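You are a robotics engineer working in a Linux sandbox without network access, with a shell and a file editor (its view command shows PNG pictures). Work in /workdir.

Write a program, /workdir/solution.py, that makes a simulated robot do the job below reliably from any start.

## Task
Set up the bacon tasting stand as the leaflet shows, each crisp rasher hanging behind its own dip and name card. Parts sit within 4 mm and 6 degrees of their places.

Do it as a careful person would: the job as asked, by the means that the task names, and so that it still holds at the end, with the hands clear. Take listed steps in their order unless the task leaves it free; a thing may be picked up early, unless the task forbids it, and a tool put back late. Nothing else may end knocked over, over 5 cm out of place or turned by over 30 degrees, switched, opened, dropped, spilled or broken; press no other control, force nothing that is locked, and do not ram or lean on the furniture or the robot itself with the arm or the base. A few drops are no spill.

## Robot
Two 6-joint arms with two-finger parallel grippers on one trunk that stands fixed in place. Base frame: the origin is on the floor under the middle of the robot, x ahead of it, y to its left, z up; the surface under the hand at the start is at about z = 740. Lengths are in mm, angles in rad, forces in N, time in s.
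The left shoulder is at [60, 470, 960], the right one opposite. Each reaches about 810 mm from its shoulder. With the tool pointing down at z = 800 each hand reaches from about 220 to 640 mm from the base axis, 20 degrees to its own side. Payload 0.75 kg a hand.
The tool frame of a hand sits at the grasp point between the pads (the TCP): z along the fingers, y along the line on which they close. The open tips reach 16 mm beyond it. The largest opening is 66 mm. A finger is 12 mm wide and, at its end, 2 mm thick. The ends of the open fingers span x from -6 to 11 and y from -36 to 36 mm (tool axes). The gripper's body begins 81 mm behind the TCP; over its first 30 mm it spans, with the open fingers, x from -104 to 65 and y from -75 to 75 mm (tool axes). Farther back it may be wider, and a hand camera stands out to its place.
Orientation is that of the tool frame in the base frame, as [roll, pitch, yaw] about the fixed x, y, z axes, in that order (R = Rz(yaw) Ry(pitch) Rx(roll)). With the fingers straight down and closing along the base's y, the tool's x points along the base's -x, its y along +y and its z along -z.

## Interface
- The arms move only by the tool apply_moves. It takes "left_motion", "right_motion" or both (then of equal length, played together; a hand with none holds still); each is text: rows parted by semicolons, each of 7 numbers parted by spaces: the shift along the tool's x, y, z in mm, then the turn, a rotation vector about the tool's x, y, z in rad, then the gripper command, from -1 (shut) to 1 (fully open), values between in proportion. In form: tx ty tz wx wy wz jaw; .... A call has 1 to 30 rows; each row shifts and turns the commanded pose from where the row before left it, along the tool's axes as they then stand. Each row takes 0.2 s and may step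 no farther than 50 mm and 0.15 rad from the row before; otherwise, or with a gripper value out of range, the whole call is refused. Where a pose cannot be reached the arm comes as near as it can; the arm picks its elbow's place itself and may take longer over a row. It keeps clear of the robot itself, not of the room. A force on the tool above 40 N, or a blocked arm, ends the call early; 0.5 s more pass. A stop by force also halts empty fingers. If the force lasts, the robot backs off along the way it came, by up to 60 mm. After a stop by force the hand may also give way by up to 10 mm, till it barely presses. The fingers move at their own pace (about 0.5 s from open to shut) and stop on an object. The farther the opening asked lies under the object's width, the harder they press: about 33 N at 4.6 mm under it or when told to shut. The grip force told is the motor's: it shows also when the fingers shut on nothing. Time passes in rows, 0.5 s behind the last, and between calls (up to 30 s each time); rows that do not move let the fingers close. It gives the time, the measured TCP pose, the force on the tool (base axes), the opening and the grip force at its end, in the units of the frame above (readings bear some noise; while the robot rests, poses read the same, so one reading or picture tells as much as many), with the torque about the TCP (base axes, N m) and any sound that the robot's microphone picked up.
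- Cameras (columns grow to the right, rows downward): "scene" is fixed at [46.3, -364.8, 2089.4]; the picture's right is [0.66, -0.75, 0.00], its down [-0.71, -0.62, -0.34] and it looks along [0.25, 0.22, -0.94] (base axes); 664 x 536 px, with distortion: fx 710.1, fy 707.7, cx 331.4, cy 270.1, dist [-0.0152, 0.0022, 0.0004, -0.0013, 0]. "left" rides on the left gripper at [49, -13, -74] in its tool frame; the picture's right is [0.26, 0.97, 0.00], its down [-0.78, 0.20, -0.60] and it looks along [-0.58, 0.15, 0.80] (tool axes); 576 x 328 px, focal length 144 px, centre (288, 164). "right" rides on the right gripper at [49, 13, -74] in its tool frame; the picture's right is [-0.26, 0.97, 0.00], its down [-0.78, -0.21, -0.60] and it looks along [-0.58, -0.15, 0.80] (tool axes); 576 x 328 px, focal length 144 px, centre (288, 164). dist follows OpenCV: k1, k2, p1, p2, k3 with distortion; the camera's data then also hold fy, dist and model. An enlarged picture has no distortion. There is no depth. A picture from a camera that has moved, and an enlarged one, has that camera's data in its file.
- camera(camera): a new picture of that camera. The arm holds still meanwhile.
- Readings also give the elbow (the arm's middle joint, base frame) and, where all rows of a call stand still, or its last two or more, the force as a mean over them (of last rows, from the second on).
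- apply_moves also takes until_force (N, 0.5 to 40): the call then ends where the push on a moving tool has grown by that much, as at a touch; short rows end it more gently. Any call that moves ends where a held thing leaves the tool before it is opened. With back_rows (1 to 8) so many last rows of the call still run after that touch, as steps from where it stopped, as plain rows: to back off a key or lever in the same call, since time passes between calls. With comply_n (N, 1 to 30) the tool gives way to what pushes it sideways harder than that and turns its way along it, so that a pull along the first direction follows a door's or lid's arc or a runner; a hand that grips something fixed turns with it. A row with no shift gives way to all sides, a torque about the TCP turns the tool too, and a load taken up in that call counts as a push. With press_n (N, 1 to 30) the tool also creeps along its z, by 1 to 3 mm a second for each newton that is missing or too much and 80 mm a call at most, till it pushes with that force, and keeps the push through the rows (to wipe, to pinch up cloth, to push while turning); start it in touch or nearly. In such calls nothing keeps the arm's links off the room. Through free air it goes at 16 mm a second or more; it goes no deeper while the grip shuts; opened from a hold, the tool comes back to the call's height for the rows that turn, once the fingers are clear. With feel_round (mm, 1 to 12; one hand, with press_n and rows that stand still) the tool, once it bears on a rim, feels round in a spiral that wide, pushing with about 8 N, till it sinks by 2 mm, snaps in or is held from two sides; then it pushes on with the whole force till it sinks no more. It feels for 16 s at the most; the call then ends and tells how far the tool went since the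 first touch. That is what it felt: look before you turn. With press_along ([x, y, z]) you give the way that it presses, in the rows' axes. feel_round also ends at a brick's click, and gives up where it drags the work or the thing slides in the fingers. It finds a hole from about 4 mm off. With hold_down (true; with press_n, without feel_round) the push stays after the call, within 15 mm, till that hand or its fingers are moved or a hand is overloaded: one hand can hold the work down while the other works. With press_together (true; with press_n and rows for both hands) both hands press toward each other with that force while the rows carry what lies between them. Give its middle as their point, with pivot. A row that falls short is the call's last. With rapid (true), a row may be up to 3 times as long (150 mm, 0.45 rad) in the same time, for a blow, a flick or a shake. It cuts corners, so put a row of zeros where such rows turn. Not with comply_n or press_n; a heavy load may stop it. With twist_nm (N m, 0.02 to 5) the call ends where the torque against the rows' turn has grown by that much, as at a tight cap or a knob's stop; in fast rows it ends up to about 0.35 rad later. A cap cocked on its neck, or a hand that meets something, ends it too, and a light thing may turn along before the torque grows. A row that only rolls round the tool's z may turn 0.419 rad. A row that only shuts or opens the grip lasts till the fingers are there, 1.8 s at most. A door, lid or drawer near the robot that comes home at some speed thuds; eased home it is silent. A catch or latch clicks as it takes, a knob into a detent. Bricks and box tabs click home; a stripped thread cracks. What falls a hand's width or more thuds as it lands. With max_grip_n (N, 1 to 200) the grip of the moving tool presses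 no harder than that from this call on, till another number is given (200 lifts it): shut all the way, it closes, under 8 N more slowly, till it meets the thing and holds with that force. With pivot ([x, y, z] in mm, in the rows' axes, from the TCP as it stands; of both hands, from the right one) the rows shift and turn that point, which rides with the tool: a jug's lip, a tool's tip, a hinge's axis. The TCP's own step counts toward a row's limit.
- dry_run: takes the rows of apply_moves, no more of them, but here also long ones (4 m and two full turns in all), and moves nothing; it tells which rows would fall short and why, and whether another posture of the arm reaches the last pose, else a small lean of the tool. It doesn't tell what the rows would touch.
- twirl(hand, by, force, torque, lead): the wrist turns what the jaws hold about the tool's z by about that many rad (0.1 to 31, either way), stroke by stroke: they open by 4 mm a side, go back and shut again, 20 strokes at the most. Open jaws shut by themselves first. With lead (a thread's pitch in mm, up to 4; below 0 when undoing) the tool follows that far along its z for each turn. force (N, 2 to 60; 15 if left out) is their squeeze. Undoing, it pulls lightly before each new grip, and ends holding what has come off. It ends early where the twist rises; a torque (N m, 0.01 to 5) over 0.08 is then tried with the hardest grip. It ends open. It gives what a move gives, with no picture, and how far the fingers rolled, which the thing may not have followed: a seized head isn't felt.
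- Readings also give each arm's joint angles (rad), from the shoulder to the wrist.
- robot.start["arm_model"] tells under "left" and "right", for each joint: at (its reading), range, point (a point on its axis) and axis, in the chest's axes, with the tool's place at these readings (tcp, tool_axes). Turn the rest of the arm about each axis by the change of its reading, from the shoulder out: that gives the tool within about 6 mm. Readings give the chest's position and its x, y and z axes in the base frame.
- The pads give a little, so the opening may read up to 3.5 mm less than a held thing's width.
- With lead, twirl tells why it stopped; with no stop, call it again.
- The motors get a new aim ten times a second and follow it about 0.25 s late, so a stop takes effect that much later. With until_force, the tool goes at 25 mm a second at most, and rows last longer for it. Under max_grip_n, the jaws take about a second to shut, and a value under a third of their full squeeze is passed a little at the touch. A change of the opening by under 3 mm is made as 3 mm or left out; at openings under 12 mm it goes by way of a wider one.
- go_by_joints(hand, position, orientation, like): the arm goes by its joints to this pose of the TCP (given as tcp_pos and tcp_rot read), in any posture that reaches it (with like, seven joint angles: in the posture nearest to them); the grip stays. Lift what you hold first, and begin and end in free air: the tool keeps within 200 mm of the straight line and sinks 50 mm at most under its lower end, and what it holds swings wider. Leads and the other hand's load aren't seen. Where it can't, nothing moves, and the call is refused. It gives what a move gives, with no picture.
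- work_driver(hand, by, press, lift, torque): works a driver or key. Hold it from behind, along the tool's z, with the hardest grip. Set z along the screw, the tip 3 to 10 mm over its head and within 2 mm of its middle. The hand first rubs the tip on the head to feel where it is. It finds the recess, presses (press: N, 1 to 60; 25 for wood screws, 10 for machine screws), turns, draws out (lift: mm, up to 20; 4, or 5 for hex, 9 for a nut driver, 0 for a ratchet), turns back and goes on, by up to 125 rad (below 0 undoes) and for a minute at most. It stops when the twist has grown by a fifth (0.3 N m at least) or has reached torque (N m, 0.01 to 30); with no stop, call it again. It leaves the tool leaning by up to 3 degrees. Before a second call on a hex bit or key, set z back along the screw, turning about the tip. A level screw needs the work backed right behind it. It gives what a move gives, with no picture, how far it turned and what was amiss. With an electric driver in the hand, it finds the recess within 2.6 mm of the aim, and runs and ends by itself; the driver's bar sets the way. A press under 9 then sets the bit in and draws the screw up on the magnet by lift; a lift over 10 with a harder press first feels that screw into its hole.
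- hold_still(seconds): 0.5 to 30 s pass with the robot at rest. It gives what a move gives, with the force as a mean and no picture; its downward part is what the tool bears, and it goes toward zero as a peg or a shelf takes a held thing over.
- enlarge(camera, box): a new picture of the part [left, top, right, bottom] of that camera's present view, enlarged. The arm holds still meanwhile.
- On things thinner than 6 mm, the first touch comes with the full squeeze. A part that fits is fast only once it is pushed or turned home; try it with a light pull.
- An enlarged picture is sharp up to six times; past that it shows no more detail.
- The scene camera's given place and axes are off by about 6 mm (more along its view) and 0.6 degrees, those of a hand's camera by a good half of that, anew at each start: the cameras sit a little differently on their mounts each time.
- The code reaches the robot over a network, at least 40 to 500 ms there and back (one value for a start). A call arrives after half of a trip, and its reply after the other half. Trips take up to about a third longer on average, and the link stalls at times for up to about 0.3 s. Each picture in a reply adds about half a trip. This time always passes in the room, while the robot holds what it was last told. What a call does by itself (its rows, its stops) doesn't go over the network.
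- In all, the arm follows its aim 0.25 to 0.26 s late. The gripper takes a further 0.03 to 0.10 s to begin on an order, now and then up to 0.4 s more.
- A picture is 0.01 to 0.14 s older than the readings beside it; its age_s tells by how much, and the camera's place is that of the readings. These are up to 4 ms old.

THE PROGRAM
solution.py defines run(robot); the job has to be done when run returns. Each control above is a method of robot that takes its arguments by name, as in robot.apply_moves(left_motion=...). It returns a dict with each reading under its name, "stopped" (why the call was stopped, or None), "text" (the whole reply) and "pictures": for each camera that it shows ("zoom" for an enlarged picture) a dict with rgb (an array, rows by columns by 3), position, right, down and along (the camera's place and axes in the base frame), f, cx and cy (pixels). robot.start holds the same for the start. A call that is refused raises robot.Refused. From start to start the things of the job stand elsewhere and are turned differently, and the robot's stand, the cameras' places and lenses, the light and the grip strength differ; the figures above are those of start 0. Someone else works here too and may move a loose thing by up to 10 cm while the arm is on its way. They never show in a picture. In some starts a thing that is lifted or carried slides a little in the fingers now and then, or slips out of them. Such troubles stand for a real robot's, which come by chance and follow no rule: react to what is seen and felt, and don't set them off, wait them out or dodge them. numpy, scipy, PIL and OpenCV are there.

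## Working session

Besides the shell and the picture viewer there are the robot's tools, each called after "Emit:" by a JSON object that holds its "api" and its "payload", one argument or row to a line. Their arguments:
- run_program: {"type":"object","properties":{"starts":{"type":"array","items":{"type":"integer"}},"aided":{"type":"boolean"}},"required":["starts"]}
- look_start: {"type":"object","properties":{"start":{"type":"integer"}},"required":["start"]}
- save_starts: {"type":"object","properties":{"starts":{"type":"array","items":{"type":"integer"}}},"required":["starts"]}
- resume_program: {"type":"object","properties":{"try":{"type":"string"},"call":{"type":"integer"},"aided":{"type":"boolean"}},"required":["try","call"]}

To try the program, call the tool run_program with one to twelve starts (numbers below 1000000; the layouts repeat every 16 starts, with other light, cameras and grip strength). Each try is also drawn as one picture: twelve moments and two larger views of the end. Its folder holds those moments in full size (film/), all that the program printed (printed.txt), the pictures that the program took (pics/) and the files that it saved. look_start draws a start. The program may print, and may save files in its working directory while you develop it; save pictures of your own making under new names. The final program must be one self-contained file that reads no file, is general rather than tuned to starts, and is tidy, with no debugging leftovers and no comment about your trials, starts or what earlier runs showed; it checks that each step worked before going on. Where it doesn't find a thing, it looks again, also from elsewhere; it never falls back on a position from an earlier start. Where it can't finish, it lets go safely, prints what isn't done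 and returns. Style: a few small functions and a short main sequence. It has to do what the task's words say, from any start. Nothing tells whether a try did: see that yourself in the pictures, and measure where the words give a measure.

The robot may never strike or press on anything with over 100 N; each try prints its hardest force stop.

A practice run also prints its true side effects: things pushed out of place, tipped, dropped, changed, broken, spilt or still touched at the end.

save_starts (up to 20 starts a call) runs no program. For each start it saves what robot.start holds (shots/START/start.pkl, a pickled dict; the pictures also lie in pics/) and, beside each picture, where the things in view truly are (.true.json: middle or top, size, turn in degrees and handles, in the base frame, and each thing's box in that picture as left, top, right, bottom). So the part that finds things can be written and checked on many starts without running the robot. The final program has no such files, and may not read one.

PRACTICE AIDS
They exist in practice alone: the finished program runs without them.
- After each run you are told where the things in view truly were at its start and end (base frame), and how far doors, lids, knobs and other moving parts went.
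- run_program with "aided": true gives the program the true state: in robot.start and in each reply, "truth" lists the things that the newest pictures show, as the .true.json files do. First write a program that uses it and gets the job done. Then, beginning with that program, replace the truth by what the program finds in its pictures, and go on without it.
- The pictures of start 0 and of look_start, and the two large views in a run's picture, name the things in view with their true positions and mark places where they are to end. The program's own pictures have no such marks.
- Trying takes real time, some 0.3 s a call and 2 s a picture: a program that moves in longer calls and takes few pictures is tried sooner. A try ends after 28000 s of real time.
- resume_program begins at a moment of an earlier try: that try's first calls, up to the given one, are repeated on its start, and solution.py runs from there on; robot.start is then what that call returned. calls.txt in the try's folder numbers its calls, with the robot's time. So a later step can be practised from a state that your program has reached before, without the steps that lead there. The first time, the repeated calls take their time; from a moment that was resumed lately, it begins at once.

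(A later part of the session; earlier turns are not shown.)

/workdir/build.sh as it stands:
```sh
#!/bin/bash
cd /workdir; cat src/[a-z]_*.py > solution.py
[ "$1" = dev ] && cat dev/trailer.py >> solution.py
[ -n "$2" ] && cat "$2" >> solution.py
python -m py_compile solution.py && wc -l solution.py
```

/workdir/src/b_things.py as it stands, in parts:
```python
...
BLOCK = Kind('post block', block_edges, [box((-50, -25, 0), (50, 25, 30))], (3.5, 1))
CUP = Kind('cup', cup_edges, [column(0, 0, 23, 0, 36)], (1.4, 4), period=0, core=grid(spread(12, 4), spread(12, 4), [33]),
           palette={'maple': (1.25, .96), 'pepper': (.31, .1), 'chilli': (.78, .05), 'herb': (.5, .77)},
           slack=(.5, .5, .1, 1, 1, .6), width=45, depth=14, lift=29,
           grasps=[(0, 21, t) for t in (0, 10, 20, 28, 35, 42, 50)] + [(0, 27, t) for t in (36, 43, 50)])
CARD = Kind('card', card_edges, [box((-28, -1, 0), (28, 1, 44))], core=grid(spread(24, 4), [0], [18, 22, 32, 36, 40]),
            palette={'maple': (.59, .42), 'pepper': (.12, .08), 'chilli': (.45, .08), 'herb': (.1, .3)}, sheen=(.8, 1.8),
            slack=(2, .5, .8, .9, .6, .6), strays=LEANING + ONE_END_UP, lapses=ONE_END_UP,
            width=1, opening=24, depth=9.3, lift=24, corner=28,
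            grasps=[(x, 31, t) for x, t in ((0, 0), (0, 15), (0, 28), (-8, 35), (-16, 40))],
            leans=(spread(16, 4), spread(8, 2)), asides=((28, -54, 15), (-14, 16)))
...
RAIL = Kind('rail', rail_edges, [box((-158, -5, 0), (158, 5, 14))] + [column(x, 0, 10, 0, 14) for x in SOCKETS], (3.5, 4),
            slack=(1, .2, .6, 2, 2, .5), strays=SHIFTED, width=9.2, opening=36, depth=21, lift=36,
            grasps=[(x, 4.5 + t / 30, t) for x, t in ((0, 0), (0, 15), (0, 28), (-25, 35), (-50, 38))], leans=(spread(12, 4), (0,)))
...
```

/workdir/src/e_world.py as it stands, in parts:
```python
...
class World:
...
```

```bash
cd /workdir && cat src/e_world.py src/f_travel.py
```

```text
# ---------------------------------------------------------------- the table and what is on it

TABLE_TOP = [('table', np.eye(4), box((100, -1200, 0), (1400, 1200, TABLE)))]
TRUNK = [('trunk', np.eye(4), box((-120, -600, 780), (181, 600, 843)))]
RAIL_Z = SOCKET_Z + SHOULDER
HANGING_Z, ALOFT = RAIL_Z + 14, (RAIL, RASHER)


class World:
    def __init__(self, robot):
        self.robot, self.arms = robot, [Arm(robot, 'left'), Arm(robot, 'right')]
        self.scene_lens = robot.start['pictures']['scene']
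        self.scene_pose = matrix_of(self.scene_lens)
        self.fixtures = [Thing(kind) for kind in (STAND, LEAFLET, HOLDER, BLOCK, RACK)]
        self.stand, self.leaflet, holder, block, rack = self.fixtures
        self.rail = Thing(RAIL, goal=at(0, SOCKET_Y, RAIL_Z))
        cups, cards, rashers = ([Thing(kind, flavour, at(x, y, z)) for flavour, x in COLUMNS.items()] for kind, y, z in
                                ((CUP, WELL_Y, WELL_Z), (CARD, SLOT_Y, BOARD), (RASHER, SOCKET_Y, HANGING_Z)))
        self.posts = posts = [Thing(POST, label, at(x, SOCKET_Y, SOCKET_Z)) for label, x in zip(('first', 'second'), SOCKETS)]
        self.steps = [cups, cards, posts, [self.rail], rashers]
        self.joined = {RAIL: posts + rashers, RASHER: [self.rail]}
        self.parts = sum(self.steps, [])
        self.things = self.fixtures + self.parts
        self.stores = {CARD: [(holder, at(0, y, 12)) for y in HOLDER_SLOTS], POST: [(block, at(x, 0, 4)) for x in (-27, 27)],
                       RASHER: [(rack, at(x, 0, 116)) for x in (-93, -31, 31, 93)]}
        for step in (cards, posts, rashers):
            for part, seat in zip(step, self.stores[step[0].kind]):
                self.rest(part, *seat)
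                part.lost = step is not posts

    def bodies(self, *but):
        return TRUNK + [body for thing in self.things if thing.known and thing not in but for body in thing.bodies()]

    def obstacles(self, *but):
        return Bodies(self.bodies(*but) + TABLE_TOP)

    def front(self):
        """How near the robot the table surely reaches, going by what stands on it."""
        standing = [thing for thing in self.things if thing.known and not thing.support]
        return min((carry(thing.T, thing.kind.corners)[:, 0].min() for thing in standing), default=0)

    def neighbours(self, part, support):
        """What a part must keep clear of as it leaves a seat on this support."""
        return Bodies(self.bodies(part, support, *self.joined.get(part.kind, [])))

    def riders(self, thing):
        """The parts that a thing bears, each with its pose on it."""
        return [(part, inv(thing.T) @ part.T) for part in self.parts if part.support is thing]

    def shift(self, thing, T):
        """Gives a thing a new pose; what it bears goes along."""
        for part, seat in self.riders(thing):
            self.shift(part, T @ seat)
        thing.T = T

    def rest(self, thing, support, seat):
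        """Notes that a thing is in this seat."""
        thing.support, thing.seat, thing.lost = support, seat if support else levelled(seat), False
        self.shift(thing, thing.home)

    def free_seats(self, kind):
        """The places that are made for this kind of part and hold none, each as (support, seat)."""
        parts = [part for part in self.parts if part.kind is kind]
        on_rail = [at(x, SOCKET_Y, HANGING_Z) for x in spread(130, 10) if self.is_placed(self.rail)]
        on_stand = on_rail if kind is RASHER else [part.goal for part in parts]
        seats = [(self.stand, seat) for seat in on_stand] + self.stores.get(kind, [])
        return [(support, seat) for support, seat in seats if support.known and not any(
            part.known and norm((part.T - support.T @ seat)[:3, 3]) < 20 for part in parts)]

    def offset(self, part):
        """The part's pose as seen from its place."""
        return inv(self.stand.T @ part.goal) @ part.T

    def is_seated(self, part):
        """Whether a part is in its place on the stand, even if it leans or hangs somewhat askew."""
        off = self.offset(part)
        square = lean_of(off) < 10 * DEG and (not part.kind.period or abs(np.sin(yaw_of(off))) < 5 * DEG)
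        near = norm(off[:2, 3]) < (10 if part.kind in ALOFT else 3.5) and abs(off[2, 3]) < 3
        return part.known and part.support is self.stand and square and near

    def is_placed(self, part, within=np.inf):
        off = self.offset(part)
        return self.is_seated(part) and lean_of(off) < 4.5 * DEG and (part.kind not in ALOFT or norm(off[:2, 3]) < within)

    def look(self, arm, points=None):
        picture = arm.snap(points)
        return View(picture, arm.tool @ arm.mount, fingers(arm.tool, arm.gap), self.bodies())

    def zoom(self, points):
        """The scene camera's view, enlarged about the points."""
        return View(enlarge(self.robot, 'scene', View(self.scene_lens, self.scene_pose), points), self.scene_pose, bodies=self.bodies())

    def overview(self):
        """The scene camera's view, put together from four enlarged quarters."""
        height, width = self.scene_lens['rgb'].shape[:2]
        rgb, first = np.zeros((2 * height, 2 * width, 3), np.uint8), None
        for x, y in grid((0, width), (0, height)).astype(int).tolist():
            tile = self.robot.enlarge(camera='scene', box=[x // 2, y // 2, (x + width) // 2, (y + height) // 2])['pictures']['zoom']
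            first = first or tile
            s = first['f'] / tile['f']
            shift = [first[c] - .5 - s * (tile[c] - .5) - corner for c, corner in (('cx', x), ('cy', y))]
            rgb[y:y + height, x:x + width] = cv2.warpAffine(tile['rgb'], np.c_[s * np.eye(2), shift], (width, height),
                                                            flags=cv2.INTER_CUBIC, borderMode=cv2.BORDER_REPLICATE)
        return View(dict(first, rgb=rgb), self.scene_pose, bodies=self.bodies())


def discord(view, thing, T):
    """How far the colour at pose T is from that of the thing's flavour."""
    if not thing.kind.palette:
        return 0.0
    seen, due = view.tint(thing, T), np.array(thing.kind.palette[thing.label])
    return norm(seen - due * np.clip(seen @ due / (due @ due), *thing.kind.sheen))


def in_view(view, thing):
    return len(view.edges(thing, thing.home)) > 0.4 * len(thing.kind.seen_from(view.T[:3, 3], thing.home))


def recheck(world, view, thing):
    """Renews the pose of a thing on the table if its place is in view; it is lost if it is not there."""
    if in_view(view, thing):
        found = fit([view], thing, thing.home, RESTING, 4)
        if found.share > 0.5 and norm((found.T - thing.home)[:2, 3]) < 6 and discord(view, thing, found.T) < 0.35:
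            world.rest(thing, None, found.T)
        else:
            thing.lost = True


def appraise(world, view, thing, T):
    """Fits a thing on the table and then what it bears; the share is for them all."""
    riders = world.riders(thing)
    view.bodies = Bodies(view.hands + world.bodies() + [body for part, seat in riders for body in part.bodies(T @ seat)])
    found = fit([view], thing, T, RESTING, 4)
    borne = [fit([view], Thing(part.kind), found.T @ seat, ASTRAY, 3).share for part, seat in riders]
    return replace(found, share=(2 * found.share + np.mean(borne or found.share)) / 3)


def candidates(world, view, first, count):
    """Where a thing like this one may be, as (fit, support, seat): in a seat for it, on the table or, if a cup, on the board."""
    kind, loose = first.kind, []
    seated = [(fit([view], Thing(kind), support.T @ seat, ASTRAY, 3), support, seat) for support, seat in world.free_seats(kind)]
    seated += [(fit_stuck([view], Thing(kind), support.T @ seat), support, seat) for _, support, seat in seated if kind is POST]
    table, board = (None, TABLE, (190, 850), (-720, 500)), (world.stand, BOARD, (-150, 150), (-90, 90))
    for support, level, *spans in [table] * bool(kind.sketch) + [board] * (kind is CUP):
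        frame = support.T if support else np.eye(4)
        for T in scan(view, kind.sketched(world.riders(first)), frame @ at(z=level), spans, Bodies(world.bodies()), count):
            found = appraise(world, view, first, nearby(view, kind.sketched(), T, 5 * kind.sketch[0]))
            loose.append((found, support, levelled(inv(frame) @ found.T, level)))
    return [candidate for group in (seated, loose) for candidate in sorted(group, key=lambda candidate: -candidate[0].share)]


def unlikeness(view, thing, found, support, seat):
    """How badly a candidate suits a thing, by its edges, its colour and its support; 9 if not at all."""
    if thing.support and support is not thing.support and not thing.kind.sketch:
        return 9
    if thing.kind is CARD:
        found = fit([view], thing, support.T @ seat, ASTRAY, 3)
    off = discord(view, thing, found.T)
    return off - 0.6 * found.share + 0.1 * (support is not thing.support) if off < 0.35 else 9


def spot(world, view, things):
    """Looks in a view for lost things of one kind."""
    view.bodies, kind, finds = Bodies(view.hands + world.bodies()), things[0].kind, []
    for found, *place in candidates(world, view, things[0], 6 + 2 * len(things)):
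        fresh = all(norm((found.T - find[0].T)[:2, 3]) > 20 for find in finds)
        if fresh and found.share > (kind.proof + 0.07 if kind.sketch else 0.35):
            finds.append((found, *place))
    costs = np.array([[unlikeness(view, thing, *find) for find in finds] for thing in things])
    for i, j in zip(*linear_sum_assignment(np.minimum(costs, 0.2))):
        if costs[i, j] < 0.2:
            world.rest(things[i], *finds[j][1:])


def survey(world, view, things):
    """Checks that what stood on the table is still there, and looks for what is lost."""
    for thing in things:
        if thing.known and not thing.support:
            recheck(world, view, thing)
    for kind in dict.fromkeys(thing.kind for thing in things):
        wanted = [thing for thing in things if thing.kind is kind and thing.lost]
        if wanted:
            spot(world, view, wanted)


# ---------------------------------------------------------------- getting about

CRUISE = TABLE + 240


def raised(arm, T, z):
    return arm.within_reach(at(0, 0, z - T[2, 3]) @ T) if z > T[2, 3] else T


def room(arm, T, obstacles):
    """The gap between the obstacles and the arm, with what it holds, at tool pose T."""
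    return Bodies(arm.bodies(T, max(arm.opening, arm.gap)) + (arm.load.bodies(T @ arm.held) if arm.load else [])).gap(obstacles)


def beside(world, arm, T, shifts, towards=None):
    """The pose moved sideways by the first of these shifts that is in reach and clear, or by the one towards a thing."""
    poses = [arm.within_reach(T @ at(0, -arm.sign * shift)) for shift in shifts]
    poses.sort(key=lambda U: norm((U - towards.T)[:2, 3]) if towards else 0)
    return next((U for U in poses if arm.strain(U) < 0.05 and room(arm, U, world.obstacles(arm.load)) > 6), T)


def climb(arm, arc, obstacles, step):
    """The poses of an arc, lifted no more than it takes to pass the obstacles; an empty hand keeps above all parts."""
    ends = [(T, room(arm, T, obstacles)) for T in (arc[0], arc[-1])]

    @functools.cache
    def tight(i, z):
        T = raised(arm, arc[i], z)
        margin = min(22, *(0.7 * gap + norm((T - end)[:3, 3]) / 3 for end, gap in ends))
        return arm.strain(T) > 0.12 or room(arm, T, obstacles) < margin
    places, heights = np.arange(len(arc)), np.array([max(T[2, 3], 0 if arm.load else CRUISE) for T in arc])
    while heights.max() < 1160:
        lifts = 12 * np.array(list(map(tight, places, heights)))
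        if not lifts.any():
            return [raised(arm, T, z) for T, z in zip(arc, heights)]
        heights = np.max(heights + lifts - 2 * step * abs(places[:, None] - places), 1)
    return None


def route(world, arm, goal):
    """A safe way to a pose. A load is carried gently, over the table, and round tall things rather than over them."""
    step, bulges = (16, (0, 60, -60, 120, -120)) if arm.load else (28, [0])
    obstacles, start = world.obstacles(arm.load), arm.tool
    ways = [way for bulge in bulges if (way := climb(arm, arm.arc(start, goal, step, bulge), obstacles, step))]
    if not ways:
        raise Trouble('the %s arm has no free way' % arm.side)
    low, edge = min(start[2, 3], goal[2, 3]) - 30, world.front() + 10
    way = min(ways, key=lambda way: sum((T[2, 3] - low + 100 * (T[0, 3] < edge)) ** 2 for T in way))
    return line(start, way[0], step) + path(way, 1.5 * step) + line(way[-1], goal, step)


def park(world, arm):
    if norm((arm.tool - arm.parked)[:3, 3]) > 60:
        arm.follow(route(world, arm, arm.parked))


def travel(world, arm, goal):
    for other in world.arms:
        if other is not arm:
            park(world, other)
    arm.follow(route(world, arm, goal))


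def stand_back(world):
    for arm in world.arms:
        park(world, arm)


def clear_view(world):
    stand_back(world)
    return world.overview()


def look_round(world, things):
    """Surveys with the scene camera, and with the hands' cameras while something is missing."""
    survey(world, clear_view(world), things)
    for swing, arm in itertools.product((0.1, 0.5, 0.9), world.arms):
        if not all(thing.known for thing in things):
            travel(world, arm, arm.unpolar([-arm.sign * swing, 330, 70, 0, 0, -0.3]))
            survey(world, world.look(arm), [thing for thing in things if not thing.known])


# ---------------------------------------------------------------- calibration

LOOSE = (5, 5, 5, 30, 30, 30)
STAND_HALVES = [grid((0, x), (-95, 95), (0, 36)) for x in (-200, 200)]


def viewpoints(world, arm, count=8):
    """Poses from which the hand's camera sees the stand well, as unlike one another as can be; the highest first."""
    swing, obstacles, good = arm.polar(world.stand.T)[0], world.obstacles(), []
    view, rim = View(arm.lens, arm.mount, fingers(np.eye(4), 66)), carry(world.stand.T, STAND_FACE[:, :3])
    for p in np.random.default_rng(0).uniform([swing - .5, 260, -100, -1.4, -.5, -.7], [swing + .5, 680, 40, 1.4, .5, .3], (1500, 6)):
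        T = arm.unpolar(p)
        if arm.strain(T) < -0.1:
            distance = norm((T @ arm.mount - world.stand.T)[:3, 3])
            good.append((view.shows(carry(inv(T), rim)).mean() / distance ** 1.5, T, arm.angles_at(T)))
    good.sort(key=lambda found: -found[0])
    good = [found for found in good[:len(good) // 3] if Bodies(arm.bodies(found[1], 66)).gap(obstacles) > 40]
    picks = sorted(good, key=lambda found: -found[1][2, 3])[:1]
    while 0 < len(picks) < count:
        picks.append(max(good, key=lambda found: min(norm(found[2] - pick[2]) for pick in picks)))
    return [T for _, T, _ in picks]


def lock_on(view, stand):
    """The stand's pose in a view from a camera that may be aimed some degrees amiss."""
    found = fit([view], stand, stand.T, LOOSE, 8)
    if found.share < 0.8:
        poses = [view.T @ pose(turn(aim)) @ inv(view.T) @ stand.T for aim in grid(*[spread(6, 3) * DEG] * 3)]
        likely = search(view, STAND, poses, grid(spread(32, 4), spread(32, 4), [0]), 3)[:6]
        found = best_of([found] + [fit([view], stand, T, LOOSE, 10) for T in likely])
    return found.T


def sighting(views, thing, T, predict):
    """The weighted misfit of predict(x), a thing's pose from the camera, to what the views show; none if they show little."""
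    hand = thing is GRIPPER
    found = fit(views, thing, T, (1, 1, 1, 5, 5, 5) if hand else LOOSE, 1.5 if hand else 4)
    doubt = inv(found.certainty + 1e-6 * np.eye(6)) + np.diag(np.repeat([.5 * DEG, .2] if hand else [.1 * DEG, .4], 3)) ** 2
    back, weight = inv(found.T) @ views[0].T, inv(np.linalg.cholesky(doubt))
    return [lambda x: weight @ untwist(back @ predict(x))] * int(found.share > (0.8 if hand else 0.6))


class Calibration:
    """Fits the stand's pose and the errors of the cameras and arms to looks at the stand and the fingers."""
    DOUBT = np.r_[.02, 15, 15, [.01] * 3, 6, 6, 10, np.tile(np.repeat([.03, .03, .006, 4, .007, 2.5], 3), 2)]

    def __init__(self, world, scene):
        self.world, self.scene, self.rough, self.x = world, scene, levelled(world.stand.T), 0 * self.DOUBT
        self.misfits = sighting([scene], world.stand, world.stand.T, lambda x: inv(scene.T @ twist(x[3:9])) @ self.stand(x))

    def stand(self, x):
        return self.rough @ at(x[1], x[2], 0, x[0])

    def build(self, arm, x):
        """An arm's joint zeros, camera mount and footing."""
        zeros, mount, footing = x[9:].reshape(2, 3, 6)[self.world.arms.index(arm)]
        return zeros, arm.given_mount @ twist(mount), at(*arm.shoulder) @ twist(footing)

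    def see_fingers(self, arm):
        view = self.world.look(arm, carry(arm.tool, grid((-20, 20), (-55, 55), (-20, 20))))
        T = search(view, GRIPPER.kind, [arm.tool], grid(*[spread(12, 1.3)] * 3), 1)[0]
        return self.take_in(sighting([view], GRIPPER, T, lambda x: inv(self.build(arm, x)[1])))

    def see_stand(self, arm):
        T = lock_on(self.world.look(arm), self.world.stand)
        views, q = [self.world.look(arm, carry(T, half)) for half in STAND_HALVES], arm.q

        def predict(x):
            zeros, mount, footing = self.build(arm, x)
            return inv(footing @ forward(q + zeros) @ mount) @ self.stand(x)
        return self.take_in(sighting(views, self.world.stand, T, predict))

    def take_in(self, misfits, loss='soft_l1', rounds=4):
        self.misfits += misfits
        self.x = least_squares(lambda x: np.concatenate([x / self.DOUBT] + [misfit(x) for misfit in self.misfits]), self.x,
                               x_scale=self.DOUBT, loss=loss, f_scale=2, max_nfev=rounds).x
        self.world.rest(self.world.stand, None, self.stand(self.x))
        self.world.scene_pose = self.scene.T @ twist(self.x[3:9])
        for arm in self.world.arms:
            arm.zeros, arm.mount, arm.footing = self.build(arm, self.x)
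        return len(misfits)


def calibrate(world):
    if not world.stand.known:
        raise Trouble('the stand is not in sight')
    calibration = Calibration(world, clear_view(world))
    for arm in world.arms:
        fingers_seen, stands_seen = calibration.see_fingers(arm), 0
        for T in viewpoints(world, arm):
            travel(world, arm, T)
            fingers_seen += fingers_seen < 2 and calibration.see_fingers(arm)
            stands_seen += calibration.see_stand(arm)
        if stands_seen < 4:
            raise Trouble('the %s camera does not find the stand' % arm.side)
    calibration.take_in([], 'cauchy', 20)
    for thing in world.things[1:]:
        if not thing.support:
            thing.seat = levelled(world.scene_pose @ inv(calibration.scene.T) @ thing.T)
            world.shift(thing, thing.seat)
```

```bash
cd /workdir && cat src/g_plan.py src/h_work.py
```

```text
# ---------------------------------------------------------------- planning

@dataclass
class Stance:
    """How an arm stands to a seat when it takes a part from it or puts one in."""
    arm: Arm
    support: Thing               # None for the table
    seat: np.ndarray             # on the support
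    posture: np.ndarray          # the part's turn and lean in the seat
    grasp: np.ndarray            # the tool's pose on the part
    way: np.ndarray              # the direction in which the part comes out
    corner: float                # the x of the corner that goes in first, or 0
    cost: float = 0

    @property
    def place(self):
        return self.support.T @ self.seat if self.support else self.seat

    @property
    def tool(self):
        return self.place @ self.posture @ self.grasp

    def above(self, height):
        """The tool's pose at this height on the way out."""
        return at(*self.way * height / self.way[2]) @ self.tool

    def entry(self, depth):
        """The tool's poses that lead the part in, from over the mouth.
        Corner first, it slides up to its end stop and is then laid level."""
        if not self.corner:
            return [self.above(depth + 4), self.above(max(depth - 9, 0))]
        pivot, side = self.place @ self.posture @ at(self.corner), np.sign(self.corner)
        return [pivot @ pose(ry(side * pitch * DEG), (side * slide, 0, height)) @ inv(pivot) @ self.tool
                for slide, height, pitch in ((-4.5, depth + 4, 9), (-4.5, 1.5, 9), (3.5, 1.5, 9), (2.5, 1, 0))]


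def hover(stance, part, extra=0):
    """The pose above the grasp at which the open fingers are clear of the part."""
    return raised(stance.arm, stance.tool, stance.place[2, 3] + part.kind.top + 20 + extra - TIP[2] * stance.tool[2, 2])


def clearance(stance, part, obstacles, neighbours):
    """The least room for the open hand on its way to the seat, and for the part on its way out."""
    T, bodies = stance.tool, stance.arm.bodies
    way_in = [T] + line(T, hover(stance, part), 40)
    room = min(Bodies(bodies(U, 66 if U is way_in[-1] else part.kind.opening)).gap(obstacles) for U in way_in)
    way_out = [stance.above(part.kind.lift / 2), stance.above(part.kind.lift), stance.entry(part.kind.depth)[1]]
    for U in way_out if room > -1 else ():
        room = min(room, Bodies(bodies(U, part.kind.width)).gap(obstacles), Bodies(part.bodies(U @ inv(stance.grasp))).gap(neighbours))
    return room


def stances(arm, kind, support, seat, grasp, putting):
    """All stances within the arm's reach for one grasp, the easiest first."""
    (x, z, tilt), found = grasp, []
    G, pivot = at(x, 0, z) @ pose(ry(-tilt * DEG) @ DOWN) @ at(*-TIP), at(0, 0, min(z, 0) if putting else z / 3)
    corners = {kind.corner * putting, -kind.corner * putting}
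    for yaw, lean, slope, corner in grid(np.arange(0, 360, kind.period or 10) * DEG, kind.leans[putting], kind.slopes, corners):
        stance = Stance(arm, support, seat, at(yaw=yaw) @ pivot @ twist([lean * DEG, 0, 0, 0, 0, 0]) @ inv(pivot), G, None, corner)
        stance.way = (stance.place @ stance.posture)[:3, :3] @ [slope, 0, 1]
        T = stance.tool
        strain = max(map(arm.strain, [T, stance.above(kind.lift)] + stance.entry(kind.depth)[:2 * bool(corner)]))
        if strain < 0.03:
            effort = np.interp(strain, (-0.25, 0, 0.03), (0, 2, 6)) + abs(arm.polar(T)[3]) / 2
            stance.cost = effort + abs(tilt - kind.grasps[0][2]) / 30 + round(abs(T[2, 1]) / DEG) / 3 - 3 * slope
            found.append(stance)
    return sorted(found, key=lambda stance: stance.cost)


class Planner:
    """Finds the legs, each a (take, put) of stances, that bring a part to a seat."""

    def __init__(self, world, part):
        self.world, self.part, self.obstacles, self.known = world, part, world.obstacles(part), {}

    def stance(self, arm, seat, grasp, putting):
        key = arm, seat[0], seat[1].tobytes(), grasp, putting
            best, neighbours = None, None
            for stance in stances(arm, self.part.kind, *seat, grasp, putting):
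                if best and stance.cost > best.cost:
                    break
                neighbours = neighbours or self.world.neighbours(self.part, seat[0])
                room = clearance(stance, self.part, self.obstacles, neighbours)
                stance.cost += max(6 - room, 0) / 4 + 12 * (room < 1.2)
                if room > -1 and not (best and best.cost < stance.cost):
                    best = stance
            self.known[key] = best

    def leg(self, source, target):
        """The cheapest (cost, take, put) from one seat to another."""
        legs = [(np.inf, None, None)]
        for arm, grasp in itertools.product(self.world.arms, self.part.kind.grasps):
            take = self.stance(arm, source, grasp, False)
            put = take and self.stance(arm, target, grasp, True)
            if put:
                legs.append((2 + take.cost + put.cost, take, put))
        return min(legs, key=lambda leg: leg[0])

    def stations(self):
        """Seats where the part may rest while the other hand comes, the most central first."""
        world, kind = self.world, self.part.kind
        spare = {CUP: [(None, at(x, y, TABLE)) for x, y in grid(np.arange(260, 560, 30), spread(150, 30))]
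                 + [(world.stand, at(x, 50, BOARD)) for x in spread(120, 30)],
                 RAIL: [(None, at(x, y, TABLE, np.pi / 2)) for x, y in grid(np.arange(220, 400, 30), spread(100, 50))]}.get(kind, [])
        found = []
        for support, seat in spare + world.free_seats(kind):
            T = support.T @ seat if support else seat
            if T[0, 3] > world.front() + 20 and Bodies(self.part.bodies(T)).gap(world.neighbours(self.part, support)) > 10:
                found.append((max(norm(T[:2, 3] - arm.shoulder[:2]) for arm in world.arms), support, seat))
        return [(support, seat) for _, support, seat in sorted(found, key=lambda station: station[0])[:12]]

    def first_leg(self):
        part = self.part
        source = part.support, inv(part.support.T) @ part.T if part.is_stuck else part.seat
        target = self.world.stand, part.goal
        best = self.leg(source, target)
        for station in self.stations() if best[0] > 7 else []:
            onward = self.leg(station, target)[0]
            if onward < best[0]:
                cost, take, put = self.leg(source, station)
                best = min(best, (cost + onward, take, put), key=lambda leg: leg[0])
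        if best[1] is None:
            raise Trouble('no hand can bring %s to its place' % part)
        return best[1:]


# ---------------------------------------------------------------- looking closely

def close_views(world, arm, part, *poses):
    """The hand camera's whole view, and an enlarged one of the part's lower end at these poses."""
    corners = part.kind.corners[part.kind.corners[:, 2] < 50]
    points = np.vstack([carry(T, corners) + shift for T in poses for shift in np.vstack([np.eye(3), -np.eye(3)]) * 12])
    return [world.look(arm), world.look(arm, points)]


def refit(world, views, thing, near):
    """Renews a thing's pose, best at the point near, and gives the share of its edges that agree.
    It counts as in its seat unless it plainly is not."""
    home = thing.home
    about = pose(home[:3, :3], near)
    found = fit(views, thing, home, thing.slack, 3, home if thing.support else about)
    if found.share < 0.8 and thing is not world.stand:
        if not thing.support:
            other = fit(views, thing, nearby(views[0], thing.kind, home, 12), RESTING, 3, about)
        elif thing.kind.strays:
            sharp = views[1:] if thing.kind is CARD else views
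            found, *others = [fit(sharp, thing, home @ stray, thing.slack, 3) for stray in [at(), *thing.kind.strays]]
            other = best_of(others)
        else:
            other = best_of(fit(views, thing, home @ at(z=z), (3, 3, 2, 3, 3, 2), 5) for z in (0, 4))
        if other.share > (found.share if thing.slack is RESTING else max(found.share + 0.11, 0.69)):
            found, thing.seat = other, thing.seat if thing.support else levelled(other.T)
        if thing.kind is POST and (stuck := fit_stuck(views, thing, home)).share > max(found.share, other.share) + 0.11:
            found = stuck
    world.shift(thing, found.T if found.share > thing.kind.proof else home)
    return found.share


def confirm(world, views, thing, near):
    """Refits a thing and what bears it; what is not there is lost."""
    if thing.support:
        confirm(world, views, thing.support, near)
    if refit(world, views, thing, near) <= thing.kind.proof:
        thing.lost = True
        raise Trouble('%s is not where it was' % thing)


def inspect(world, arm, part, thing):
    """Confirms a thing in close views of a part."""
    confirm(world, close_views(world, arm, part, part.T), thing, part.T[:3, 3])


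def rolled(view, T):
    """A held rasher's pose, rolled between the fingers till its legs lie where they are seen, if they show plainly."""
    rolls = [T @ at(z=-6) @ twist([roll * DEG, 0, 0, 0, 0, 0]) @ at(z=6) for roll in spread(9, 0.75)]
    return next(iter(search(view, LEGS, rolls, np.zeros((1, 3)), 1, least=0.66)), T)


def check_hold(arm, views):
    """Finds how the part lies in the fingers: as it was taken, unless it has plainly slid."""
    part, about = arm.load, arm.tool @ at(*TIP)
    extent, tips = norm(carry(inv(about) @ part.T, part.kind.corners), axis=1).max(), (inv(part.T) @ about)[2, 3]

    def slid(drop, play):
        return fit(views, part, part.T @ at(z=-drop), (.6, play / extent / DEG, .5, play, .5, play), 2 + play, about)
    by_the_pin = part.kind is POST and arm.gap < 9
    found = slid(by_the_pin * (SHOULDER + 2 - tips), 1.1)
    if found.share < 0.8 and not by_the_pin:
        other = best_of(slid(drop, 4.5) for drop in np.arange(0, max(part.kind.top - tips, 1), 7))
        found = other if other.share > max(found.share + 0.12, 0.75) else found
    part.T = rolled(views[1], found.T) if part.kind is RASHER else found.T
    arm.held = inv(arm.tool) @ part.T


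def seems_there(views, part):
    """Renews a part's pose from afar; in doubt it stands upright."""
    fits = [fit(views, part, part.home @ lapse, part.slack, 2) for lapse in [at(), *part.kind.lapses]]
    found = max(fits, key=lambda found: found.share - lean_of(found.T) / 4)
    seen = found.share > {POST: 0.16, RAIL: 0.4, RASHER: 0.4}.get(part.kind, 0.62)
    part.T = found.T if seen else part.home
    return seen


def review(world, parts, within):
    """Looks the parts over with the scene camera; gives those that seem not to be in their places.
    The rail is held by its pins, so a small shift of it is the camera's error at that height."""
    stand_back(world)
    views = [world.zoom(carry(world.stand.home, half * [1, 1, 5])) for half in STAND_HALVES]
    world.rest(world.stand, None, fit(views, world.stand, world.stand.home, (.02, .02, .5, 2, 2, .2), 4).T)
    unseen = [part for part in parts if part.known and any(in_view(view, part) for view in views) and not seems_there(views, part)]
    error = world.offset(world.rail)[:3, 3]
    for part in parts if norm(error) < 2.5 else []:
        part.T = at(*-world.stand.T[:3, :3] @ error * (part.kind in ALOFT)) @ part.T
    return [part for part in parts if part in unseen or not world.is_placed(part, within)]


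# ---------------------------------------------------------------- taking and putting

def lookout(world, stance, part):
    """A pose over the seat for a good look; the hand is tilted back till it also sees enough of the support."""
    arm, support = stance.arm, stance.support
    arm.opening = 66
    for pitch in (0, 12, 24, 36):
        T = arm.within_reach(hover(stance, part, part.kind.lookout) @ pose(ry(pitch * DEG)))
        if not support or len(View(arm.lens, T @ arm.mount, fingers(T, 66), world.bodies()).edges(support, support.T)) > 40:
            break
    return beside(world, arm, T, part.kind.asides[0])


def stance_on(part, stance):
    """The stance for where the part was last seen; unless it is stuck, the fingers will set it upright."""
    return replace(stance, support=None, seat=part.T if part.is_stuck else levelled(part.T, part.T[2, 3]))


def has_moved(part, stance):
    """Whether the part lies so far from where it was thought to be that the stance no longer serves."""
    actual = stance_on(part, stance)
    return norm((actual.place - stance.place)[:3, 3]) > 15 or stance.arm.strain(actual.tool) > 0.1


def grasp(part, stance):
    """Closes the fingers on a part where it was last seen; gives the stance for that pose."""
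    arm, kind = stance.arm, part.kind
    arm.origin, stance = stance, stance_on(part, stance)
    arm.opening = kind.opening
    arm.move(hover(stance, part))
    arm.move(stance.tool)
    arm.settle(stance.tool, 1.5)
    offset = untwist(inv(stance.tool) @ arm.tool) * [0, 1, 0, 1, 0, 1]
    arm.grip(0, kind.force)
    if not max(0.4 * kind.width, kind.width - 7) < arm.gap < kind.width + 4:
        raise Trouble('the fingers did not close on %s' % part)
    arm.load, arm.held, part.support = part, inv(stance.grasp @ twist(offset)), None
    return stance


def release(world, stance):
    arm, part = stance.arm, stance.arm.load
    arm.move(arm.tool, learn=False)
    arm.load = None
    world.rest(part, stance.support, stance.seat)
    arm.grip(part.kind.opening)
    arm.move(hover(stance, part))


def take(part, stance):
    stance.arm.move(grasp(part, stance).above(part.kind.lift), 6)


def aim(world, stance):
    """Brings the held part near its seat and finds how both lie; a support that shows badly is sought anew from afar."""
    arm, part, support = stance.arm, stance.arm.load, stance.support
    for least in (0.5, 0):
        stance.grasp = inv(arm.held)
        travel(world, arm, beside(world, arm, stance.above(part.kind.lift), part.kind.asides[1], part.kind is POST and support))
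        views = close_views(world, arm, part, part.T, stance.place)
        if part.kind is not RAIL:
            check_hold(arm, views)
        if not support or refit(world, views, support, stance.place[:3, 3]) > max(least, support.kind.proof):
            return
        look_round(world, [support])
        if not support.known:
            break
    raise Trouble('the seat for %s is not in sight' % part)


def insert(stance, nudge, leeway):
    """Leads the held part into its seat, a nudge beside where that was seen; tells whether it went in.
    The leeway is how high one that is led in by a corner may seem to stay."""
    arm, kind = stance.arm, stance.arm.load.kind
    stance.grasp, aside = inv(arm.held), at(*nudge * arm.tool[:2, 0] / norm(arm.tool[:2, 0]))
    top, mouth, *inside = [aside @ T for T in [stance.above(kind.lift)] + stance.entry(kind.depth)]
    arm.follow(path([arm.tool, raised(arm, arm.tool, top[2, 3]), top], 7))
    arm.settle(top, 2, carry(arm.held, (0, 0, kind.corners[:, 2].min())))
    arm.move(mouth, 7)
    arm.settle(mouth, 0.9, arm.held[:3, 3])
    arm.follow(path([arm.tool] + inside, 2.5), learn=False)
    if arm.miss(inside[-1], arm.held[:3, 3])[2] > 5.7:
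        return False
    if kind.depth:
        arm.move(aside @ stance.above(-2.5), 4, learn=False)
    _, across, height = arm.miss(stance.tool, arm.held[:3, 3]) @ stance.place[:3, :3]
    return abs(across) < 2.9 and height < leeway if stance.corner else height < 5.7


def put(world, part, stance):
    for attempt, nudge in enumerate((0, 1.5, -1.5, 0, 3, -3)):
        aim(world, stance)
        if insert(stance, nudge, 2.9 + 0.4 * attempt):
            return release(world, stance)
        stance.arm.move(stance.above(part.kind.lift), 6)
    raise Trouble('%s does not go into its seat' % part)


def adjust(world, part, stance):
    """Sets a part straight without taking it from its seat."""
    arm = stance.arm
    grasp(part, stance)
    if part.kind in ALOFT:
        stance.grasp = inv(arm.held)
        arm.move(stance.above(1.5), 4)
        arm.settle(stance.above(1.5), 0.7, arm.held[:3, 3])
    release(world, stance)


def bring(world, part):
    """Brings a part to its place, by way of a resting place where one hand cannot."""
    for _ in range(5):
        if not part.known:
            raise Trouble('%s is not in sight' % part)
        source, target = Planner(world, part).first_leg()
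        askew = world.is_seated(part) and not world.is_placed(part, 2)
        travel(world, source.arm, lookout(world, source, part))
        inspect(world, source.arm, part, world.stand if askew else part)
        if world.is_placed(part) and not askew:
            return
        if has_moved(part, source):
            continue
        if world.is_seated(part):
            adjust(world, part, source)
            target = source
        else:
            take(part, source)
            put(world, part, target)
        target.arm.move(lookout(world, target, part))
        inspect(world, target.arm, part, part)
        if abs(carry(world.stand.T, STAND.corners) - carry(world.stand.home, STAND.corners))[:, :2].max() > 3:
            look_round(world, [world.stand])
        if world.is_placed(part):
            return
    if not world.is_seated(part):
        raise Trouble('%s does not stay in its place' % part)


def let_go(world):
    """Frees the hands; what one holds goes back where it came from, or is set down there as well as may be."""
    for arm in world.arms:
        part = arm.load
        if part:
            try:
                put(world, part, arm.origin)
            except Trouble as trouble:
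                print(trouble)
        if arm.load:
            travel(world, arm, arm.origin.above(part.kind.lift))
            arm.move(arm.origin.above(part.kind.depth / 2), 4, learn=False)
            release(world, arm.origin)
            part.lost = True
        if arm.opening == 0:
            arm.grip(min(arm.gap + 20, 66))


# ---------------------------------------------------------------- the job

def place_all(world, parts):
    """Sees to each part in turn; one that gives trouble waits till the others are done."""
    queue = list(parts)
    for _ in range(len(parts) + 6):
        part = queue.pop(0)
        try:
            bring(world, part)
        except Trouble as trouble:
            print(trouble)
            queue.append(part)
            let_go(world)
            look_round(world, world.things)
            if not any(part.known for part in queue):
                break
        if not queue:
            return
    raise Trouble('gave up on ' + ', '.join(map(str, queue)))


def do_step(world, step):
    """Places a step's parts, the farthest first, and then sets right whatever of the work so far seems amiss."""
    place_all(world, sorted(step, key=lambda part: -norm(world.offset(part)[:2, 3])))
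    for within in (2.4, 2.8, 3.2):
        amiss = review(world, world.parts[:world.parts.index(step[-1]) + 1], within)
        if not amiss:
            return
        place_all(world, amiss)
    stand_back(world)


def get_ready(world):
    """Finds the things and calibrates the cameras and arms."""
    survey(world, clear_view(world), world.things)
    if not world.stand.known:
        look_round(world, [world.stand])
    calibrate(world)
    look_round(world, world.things)


def withdraw(world):
    """Leaves the job with the hands empty and clear."""
    try:
        let_go(world)
        stand_back(world)
    except Trouble as trouble:
        print(trouble)


def run(robot):
    world = World(robot)
    try:
        get_ready(world)
        for step in world.steps:
            do_step(world, step)
    except (Trouble, robot.Refused) as trouble:
        print(trouble)
        withdraw(world)
    undone = [str(part) for part in world.parts if not world.is_placed(part, 4)]
    print('not done: ' + ', '.join(undone) if undone else 'the stand is set up')
```

```bash
cd /workdir && cat runs/040_start117/printed.txt; sed -n 395,440p runs/040_start117/calls.txt | cut -c1-220; ls dev; cat dev/trailer.py
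```

```text
the right arm was stopped: stopped in row 8 (right hand): the held thing left the tool; the commanded pose is now the measured one
no hand can bring the first post to its place
the second post is not where it was
no hand can bring the first post to its place
the second post is not where it was
no hand can bring the first post to its place
the second post is not where it was
no hand can bring the first post to its place
gave up on the second post, the first post
not done: the first post, the second post, the rail, the maple rasher, the pepper rasher, the chilli rasher, the herb rasher
395 874.1 s apply_moves
396 875.6 s apply_moves
397 877.2 s apply_moves
398 879.8 s apply_moves
399 882.5 s apply_moves
400 884.1 s apply_moves
401 886.1 s apply_moves
402 889.1 s apply_moves
403 890.7 s apply_moves
404 890.7 s camera
405 890.8 s enlarge
406 897.9 s apply_moves
407 903.5 s apply_moves
408 910.1 s apply_moves
409 916.7 s apply_moves
410 918.5 s apply_moves
411 918.6 s camera
412 918.7 s enlarge
413 921.0 s apply_moves
414 924.0 s apply_moves
415 925.6 s apply_moves
416 928.6 s apply_moves
417 931.5 s apply_moves
418 933.0 s apply_moves
419 939.7 s apply_moves
420 946.3 s apply_moves
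421 948.1 s apply_moves
422 948.2 s enlarge
423 948.3 s enlarge
424 948.4 s enlarge
425 948.5 s enlarge
426 954.9 s apply_moves
427 955.0 s camera
428 961.0 s apply_moves
429 967.1 s apply_moves
430 967.1 s camera
431 974.5 s apply_moves
432 974.5 s enlarge
433 974.6 s enlarge
434 974.8 s enlarge
435 974.9 s enlarge
436 982.1 s apply_moves
437 988.7 s apply_moves
438 990.7 s apply_moves
439 990.7 s camera
440 990.8 s enlarge
ba.py
c1.py
c2.py
cal1.py
cal10.py
cal2.py
cal3.py
cal4.py
cal5.py
cal6.py
cal7.py
cal8.py
cal9.py
check.py
dyn.py
dyn2.py
e100.py
e40.py
e41.py
e42.py
e43.py
e44.py
e99.py
ed.py
f1.py
f2.py
f3.py
f4.py
fin.sh
fit0.py
g1.py
g2.py
g3.py
g4.py
g5.py
h1.py
k1.py
k2.py
k3.py
k4.py
k5.py
k6.py
k7.py
kin0.py
lay.py
lib.py
only.py
p_servo.py
p_servo2.py
p_survey.py
pics.py
plib.py
plot.py
probe_geo.py
r1.py
r2.py
s1.py
s2.py
s3.py
s4.py
seg.sh
shape.py
shares.py
sv1.py
sv10.py
sv11.py
sv12.py
sv13.py
sv2.py
sv3.py
sv4.py
sv5.py
sv6.py
sv7.py
sv8.py
sv9.py
t1.py
t2.py
t3.py
t4.py
t5.py
t_dev.py
t_hold.py
t_hold2.py
t_hold3.py
t_jam.py
t_off.py
t_order.py
t_plan.py
t_reach.py
t_roll.py
t_roll2.py
t_route.py
t_rs.py
t_s2.py
t_spot.py
t_stand.py
t_survey.py
t_view.py
t_vis.py
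trailer.py
u1.py
u10.py
u2.py
u3.py
u4.py
u5.py
u6.py
u7.py
u8.py
u9.py
util.py
v1.py
v10.py
v11.py
v12.py
v13.py
v2.py
v3.py
v4.py
v5.py
v6.py
v7.py
v8.py
v9.py
views.py


# ======== development trailer
import pickle, time, builtins, traceback, os
np.set_printoptions(precision=1, suppress=True, linewidth=200)
DEV = dict(t=0, truth={}, n=0, calls=0, log=open('dev.txt', 'w'), cpu=time.process_time(), world=None)
TRUE_NAMES = {CUP: dict(maple='mustard cup', pepper='barbecue sauce cup', chilli='ketchup cup', herb='herb dip cup'),
              CARD: {f: f + ' name card' for f in COLUMNS}, RASHER: {f: 'crisp %s rasher' % f for f in COLUMNS},
              STAND: {'': 'walnut tasting stand'}, RAIL: {'': 'bacon rail'}}
def say(*a):
    builtins.print('%6.1f #%d' % (DEV['t'], DEV['calls']), *a, file=DEV['log'], flush=True)
def print(*a):
    say('PRINT', *a); builtins.print('%.0f' % DEV['t'], *a)
def truth_of(thing):
    c = [t for t in DEV['truth'].get('all', []) if t['name'] == TRUE_NAMES.get(thing.kind, {}).get(thing.label) or (thing.kind is POST and 'post' in t['name'])]
    if not c: return ''
    mid = carry(thing.T, (thing.kind.corners[1:].min(0) + thing.kind.corners[1:].max(0)) / 2)
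    t = min(c, key=lambda t: norm(mid - t['centre']))
    return 'est-true %s yaw %.1f tilt %s' % (mid - t['centre'], (yaw_of(thing.T) / DEG - t['yaw'] + 90) % 180 - 90 if thing.kind.period else 0, t.get('tilt'))
class Spy:
    def __init__(s, robot): s.r = robot; s.start = robot.start; s.Refused = robot.Refused
    def __getattr__(s, name):
        def call(**k):
            r = getattr(s.r, name)(**k); DEV['calls'] += 1
            DEV['t'] = r.get('time_s', DEV['t'])
            if r.get('truth'): DEV['truth']['all'] = r['truth']
            odd = [l for l in r['text'].split('\n') if l.split(':')[0].split('_')[0] not in ('time', 'left', 'right', 'chest position', 'chest axes')] if name == 'apply_moves' else []
            odd = [l[:200] for l in odd if any(w in l.lower() for w in ('sound', 'short', 'stop', 'thud', 'click', 'crack', 'slip', 'left the'))]
            odd = [l for l in odd if not l.startswith('stops so far')]
            if odd or r.get('stopped'): say('REPLY', r.get('stopped'), odd)
            return r
        return call
def dev_picture(views, things, tag):
    ims = []
    for v in views:
        im = (255 * (np.clip(v.rgb, 0, 255) / 255) ** .65).astype(np.uint8); k = 1.5 if im.shape[1] < 700 else 1
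        im = cv2.resize(im, None, fx=k, fy=k, interpolation=cv2.INTER_CUBIC)
        for thing in things:
            E = v.edges(thing, thing.T)
            if len(E):
                u, _ = v.normals(E, thing.T); m, n, f = v.match(E, thing.T, 2)
                for a, b, c in zip(u, m, f): cv2.circle(im, tuple((((a + .5) * k - .5) * 16).astype(int)), 16, (0, 255, 0) if c and norm(a - b) < 1.2 else (255, 0, 255), -1, cv2.LINE_AA, 4)
        ims.append(im)
    DEV['n'] += 1; name = 'v%03d_%s' % (DEV['n'], tag.replace('the ', '').replace(' ', '_'))
    cv2.imwrite(name + '.jpg', np.hstack(ims)[:, :, ::-1], [1, 85])
    w = DEV['world']
    pickle.dump(dict(views=[dict(rgb=cv2.imencode('.png', v.raw)[1], f=v.f, cx=v.centre[0] + .5, cy=v.centre[1] + .5, T=v.T, hands=getattr(v, 'handpose', None)) for v in views],
                     things=[(t.kind.name, t.label, t.T, t.known, w.things.index(t.support) if t.support else None) for t in w.things], truth=DEV['truth'].get('all')), open(name + '.pkl', 'wb'))
    return name
_init = View.__init__
def _view_init(s, picture, *a, **k): _init(s, picture, *a, **k); s.raw = picture['rgb']
View.__init__ = _view_init
_look = World.look
def _wlook(s, arm, *a):
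    v = _look(s, arm, *a); v.handpose = (arm.tool, arm.gap); DEV['views'] = (DEV.get('views', []) + [v])[-2:]; return v
World.look = _wlook
_fit = fit
def fit(views, thing, T, doubt, reach, about=None):
    r = _fit(views, thing, T, doubt, reach, about); share, U = r.share, r.T
    if DEV.get('verbose') and DEV.get('lastfit') != (thing, tuple(doubt), DEV['calls']):
        DEV['lastfit'] = (thing, tuple(doubt), DEV['calls'])
        ref = T if about is None else about; d = inv(ref) @ U @ inv(T) @ ref
        say('     fit %s %.2f' % (thing, share), d[:3, 3], rotvec(d[:3, :3]) / DEG)
    return r
def traced(name, before=None, after=None, verbose=False):
    f = globals()[name]
    def g(*a, **k):
        if before: before(*a)
        old = DEV.get('verbose'); DEV['verbose'] = verbose or old; r = None
        try:
            r = f(*a, **k); return r
        finally:
            DEV['verbose'] = old
            if after:
                try: after(r, *a)
                except Exception: say(traceback.format_exc())
    globals()[name] = g
def off(w, part):
    d = inv(w.stand.T @ part.goal) @ part.T; return 'off %s lean %.1f' % (d[:3, 3], lean_of(d) / DEG)
def desc(s): return '%s corner %.0f tilt %.0f lean %.0f slope %.1f cost %.1f at %s on %s' % (s.arm.side, s.corner, np.arccos(-s.grasp[2, 2]) / DEG, lean_of(s.posture) / DEG, norm(s.way[:2]) / s.way[2], s.cost, s.place[:3, 3], s.support)
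traced('inspect', None, lambda r, w, arm, p, t: say('  inspect', p, dev_picture(DEV['views'], [p] + [p.support] * bool(p.support), 'inspect ' + str(p)), truth_of(p), off(w, p)), True)
def _hold_before(arm, views): DEV['held'], DEV['held0'] = arm.load, arm.held
traced('check_hold', _hold_before, lambda r, arm, views: say('  hold gap %.1f' % arm.gap, truth_of(DEV['held']), 'turn', rotvec((inv(DEV['held0']) @ arm.held)[:3, :3]) / DEG, 'lean %.1f' % (lean_of(DEV['held'].T) / DEG)), True)
def _aim_after(r, w, s):
    load = s.arm.load
    if load: say('  aim', s.support and truth_of(s.support), dev_picture(DEV['views'], [load] + [s.support] * bool(s.support), 'aim ' + str(load)))
traced('aim', None, _aim_after, True)
traced('look_round', lambda w, things: say('LOOK ROUND', [str(t) for t in things][:2], untwist(inv(w.stand.home) @ w.stand.T) / np.repeat([DEG, 1], 3)))
traced('insert', None, lambda r, s, nudge, leeway: say('  insert', r, nudge, s.arm.load and (s.arm.miss(s.tool, s.arm.held[:3, 3]), 'gap', s.arm.gap)))
def true_off(w, part):
    all = DEV['truth'].get('all', []); st = [t for t in all if 'stand' in t['name']]
    c = [t for t in all if t['name'] == TRUE_NAMES.get(part.kind, {}).get(part.label) or (part.kind is POST and 'post' in t['name'])]
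    if not c or not st: return ''
    mid = (part.kind.corners[1:].min(0) + part.kind.corners[1:].max(0)) / 2; t = min(c, key=lambda t: norm(carry(part.T, mid) - t['centre']))
    R = w.stand.T[:3, :3]; posts = [np.array(t['centre']) for t in all if 'post' in t['name']]
    if len(posts) == 2 and abs(norm(posts[0] - posts[1]) - 336) < 4:
        d = posts[0] - posts[1]; d = d * np.sign(d @ R[:, 0]); R = rz(np.arctan2(d[1], d[0]))
    return 'true %s/%s' % (R.T @ (np.array(t['centre']) - st[0]['centre']) + [0, 0, 18] - carry(part.goal, mid), t['tilt'])
_zoom = World.zoom
def _wzoom(s, points):
    v = _zoom(s, points); DEV['views'] = (DEV.get('views', []) + [v])[-2:]; return v
World.zoom = _wzoom
def _review_after(r, w, parts, within):
    say('REVIEW', dev_picture(DEV['views'], parts + [w.stand], 'review'), 'amiss', [str(p) for p in r or []], 'stand', untwist(inv(w.stand.home) @ w.stand.T)[3:],
        *['\n      %s %s %s' % (p, off(w, p), true_off(w, p)) for p in parts if p.kind in ALOFT or p.kind is parts[-1].kind or p in (r or [])])
traced('review', None, _review_after, True)
traced('adjust', lambda w, p, s: (say('ADJUST', p, off(w, p)), builtins.print('%.0f adjust' % DEV['t'], p)))
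traced('take', lambda p, s: say('TAKE', p, desc(s), 'cpu %.0f' % time.process_time()))
traced('put', lambda w, p, s: say('PUT', p, desc(s)))
traced('survey', None, lambda r, w, v, things: say('SURVEY', dev_picture([v], [t for t in things if t.known], 'survey'), 'lost', [str(t) for t in things if not t.known], *['\n      %s %s' % (t, truth_of(t)) for t in things if t.known and t.kind in (STAND, RAIL, CUP)]))
traced('calibrate', None, lambda r, w: say('CALIBRATED', *[(a.zeros / DEG, rotvec((inv(a.given_mount) @ a.mount)[:3, :3]) / DEG, (inv(a.given_mount) @ a.mount)[:3, 3], untwist(inv(at(*a.shoulder)) @ a.footing) / np.repeat([DEG, 1], 3)) for a in w.arms], truth_of(w.stand)))
_sighting = sighting
DEV['sight'] = []
def sighting(views, thing, T, predict):
    f = _fit(views, thing, T, *(((1, 1, 1, 5, 5, 5), 1.5) if thing is GRIPPER else (LOOSE, 4))); old = thing.T; thing.T = f.T; d = inv(old) @ f.T
    say('  cal %s %.2f' % (thing, f.share), d[:3, 3], rotvec(d[:3, :3]) / DEG, 'cam', views[0].T[:3, 3], 'f', [round(v.f) for v in views], dev_picture(views, [thing], 'cal') if DEV.get('calpics') else ''); thing.T = old
    DEV['sight'].append((thing.kind.name, f.share, inv(views[0].T) @ f.T, f.certainty, [(a.q, a.given_mount) for a in DEV['world'].arms], views[0].T))
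    return _sighting(views, thing, T, predict)
DEV['servo'] = []
_follow = Arm.follow
def _afollow(s, poses, learn=True):
    rec = dict(side=s.side, t=DEV['t'], start=s.q.copy(), want=s.angles_at(poses[-1]), play=s.play, load=str(s.load), learn=learn, n=len(poses), before=s.command)
    _follow(s, poses, learn); rec.update(q=s.q.copy(), cmd=s.command); DEV['servo'].append(rec)
Arm.follow = _afollow
_move = Arm.move
def _amove(s, T, *a, **k):
    try: _move(s, T, *a, **k)
    finally: say('       move z %.0f miss' % T[2, 3], s.miss(T, s.held[:3, 3] if s.load else TIP), rotvec(s.tool[:3, :3] @ T[:3, :3].T) / DEG, 'strain %.2f' % s.strain(T))
Arm.move = _amove
_winit = World.__init__
def _world_init(s, robot): _winit(s, robot); DEV['world'] = s
World.__init__ = _world_init
_run = run
def run(robot):
    try: _run(Spy(robot))
    except Exception as e: print(repr(e) if 'enough' in repr(e) else traceback.format_exc()[-700:])
    pickle.dump(dict(servo=DEV['servo'], sight=DEV['sight'], truth=DEV['truth'].get('all')), open('log.pkl', 'wb'))
    say('END cpu %.0f' % time.process_time())
```

```bash
cd /workdir && cat > dev/shim117.py <<'EOF'


class Resumed:
    def __init__(s, robot):
        s.r = robot; s.Refused = robot.Refused
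        pics = {cam: robot.camera(camera=cam)['pictures'][cam] for cam in ('scene', 'left', 'right')}
        s.start = dict(robot.hold_still(seconds=0.5), pictures=pics)
    def __getattr__(s, n): return getattr(s.r, n)
_winit2 = World.__init__
def _world_init2(s, robot):
    _winit2(s, robot)
    for c in s.steps[1]: c.support = None
    s.posts[1].support, s.posts[1].lost = None, True
    BLOCK.period = 360
World.__init__ = _world_init2
_do_step = do_step
def do_step(world, step):
    if step[0].kind in (CUP, CARD): return
    _do_step(world, step)
    if step[0].kind is RAIL: raise Exception('enough')
_run2 = run
def run(robot): _run2(Resumed(robot))
EOF
./build.sh dev dev/shim117.py; cat dev/pics.py; ls runs/040_start117/pics | sed -n 1,5p; ls runs/040_start117/pics | wc -l; ls runs/040_start117/pics | grep png | tail -60 | head -30
```

```text
1725 solution.py
import sys,glob,cv2,numpy as np
from util import *
run=sys.argv[1];cols=int(sys.argv[2]);ims=[]
for n in sys.argv[3:]:
    f=glob.glob(f'/workdir/runs/{run}/pics/{int(n):03d}_*.png')[0];im=gam(cv2.imread(f)[:,:,::-1],.75)
    s=576/im.shape[1];im=cv2.resize(im,None,fx=s,fy=s);im=np.ascontiguousarray(im)
    cv2.putText(im,f.split('/')[-1],(4,16),0,.5,(255,255,0),1,cv2.LINE_AA);ims.append(im)
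sheet(ims,cols)
000_left.json
000_left.png
000_right.json
000_right.png
000_scene.json
374
405_left.png
406_zoom.png
420_left.png
421_zoom.png
424_zoom.png
425_zoom.png
428_left.png
429_zoom.png
436_left.png
437_zoom.png
449_left.png
450_zoom.png
457_right.png
458_zoom.png
468_zoom.png
469_zoom.png
470_zoom.png
471_zoom.png
474_left.png
477_right.png
479_zoom.png
480_zoom.png
481_zoom.png
482_zoom.png
486_right.png
487_zoom.png
492_zoom.png
493_zoom.png
494_zoom.png
495_zoom.png
```

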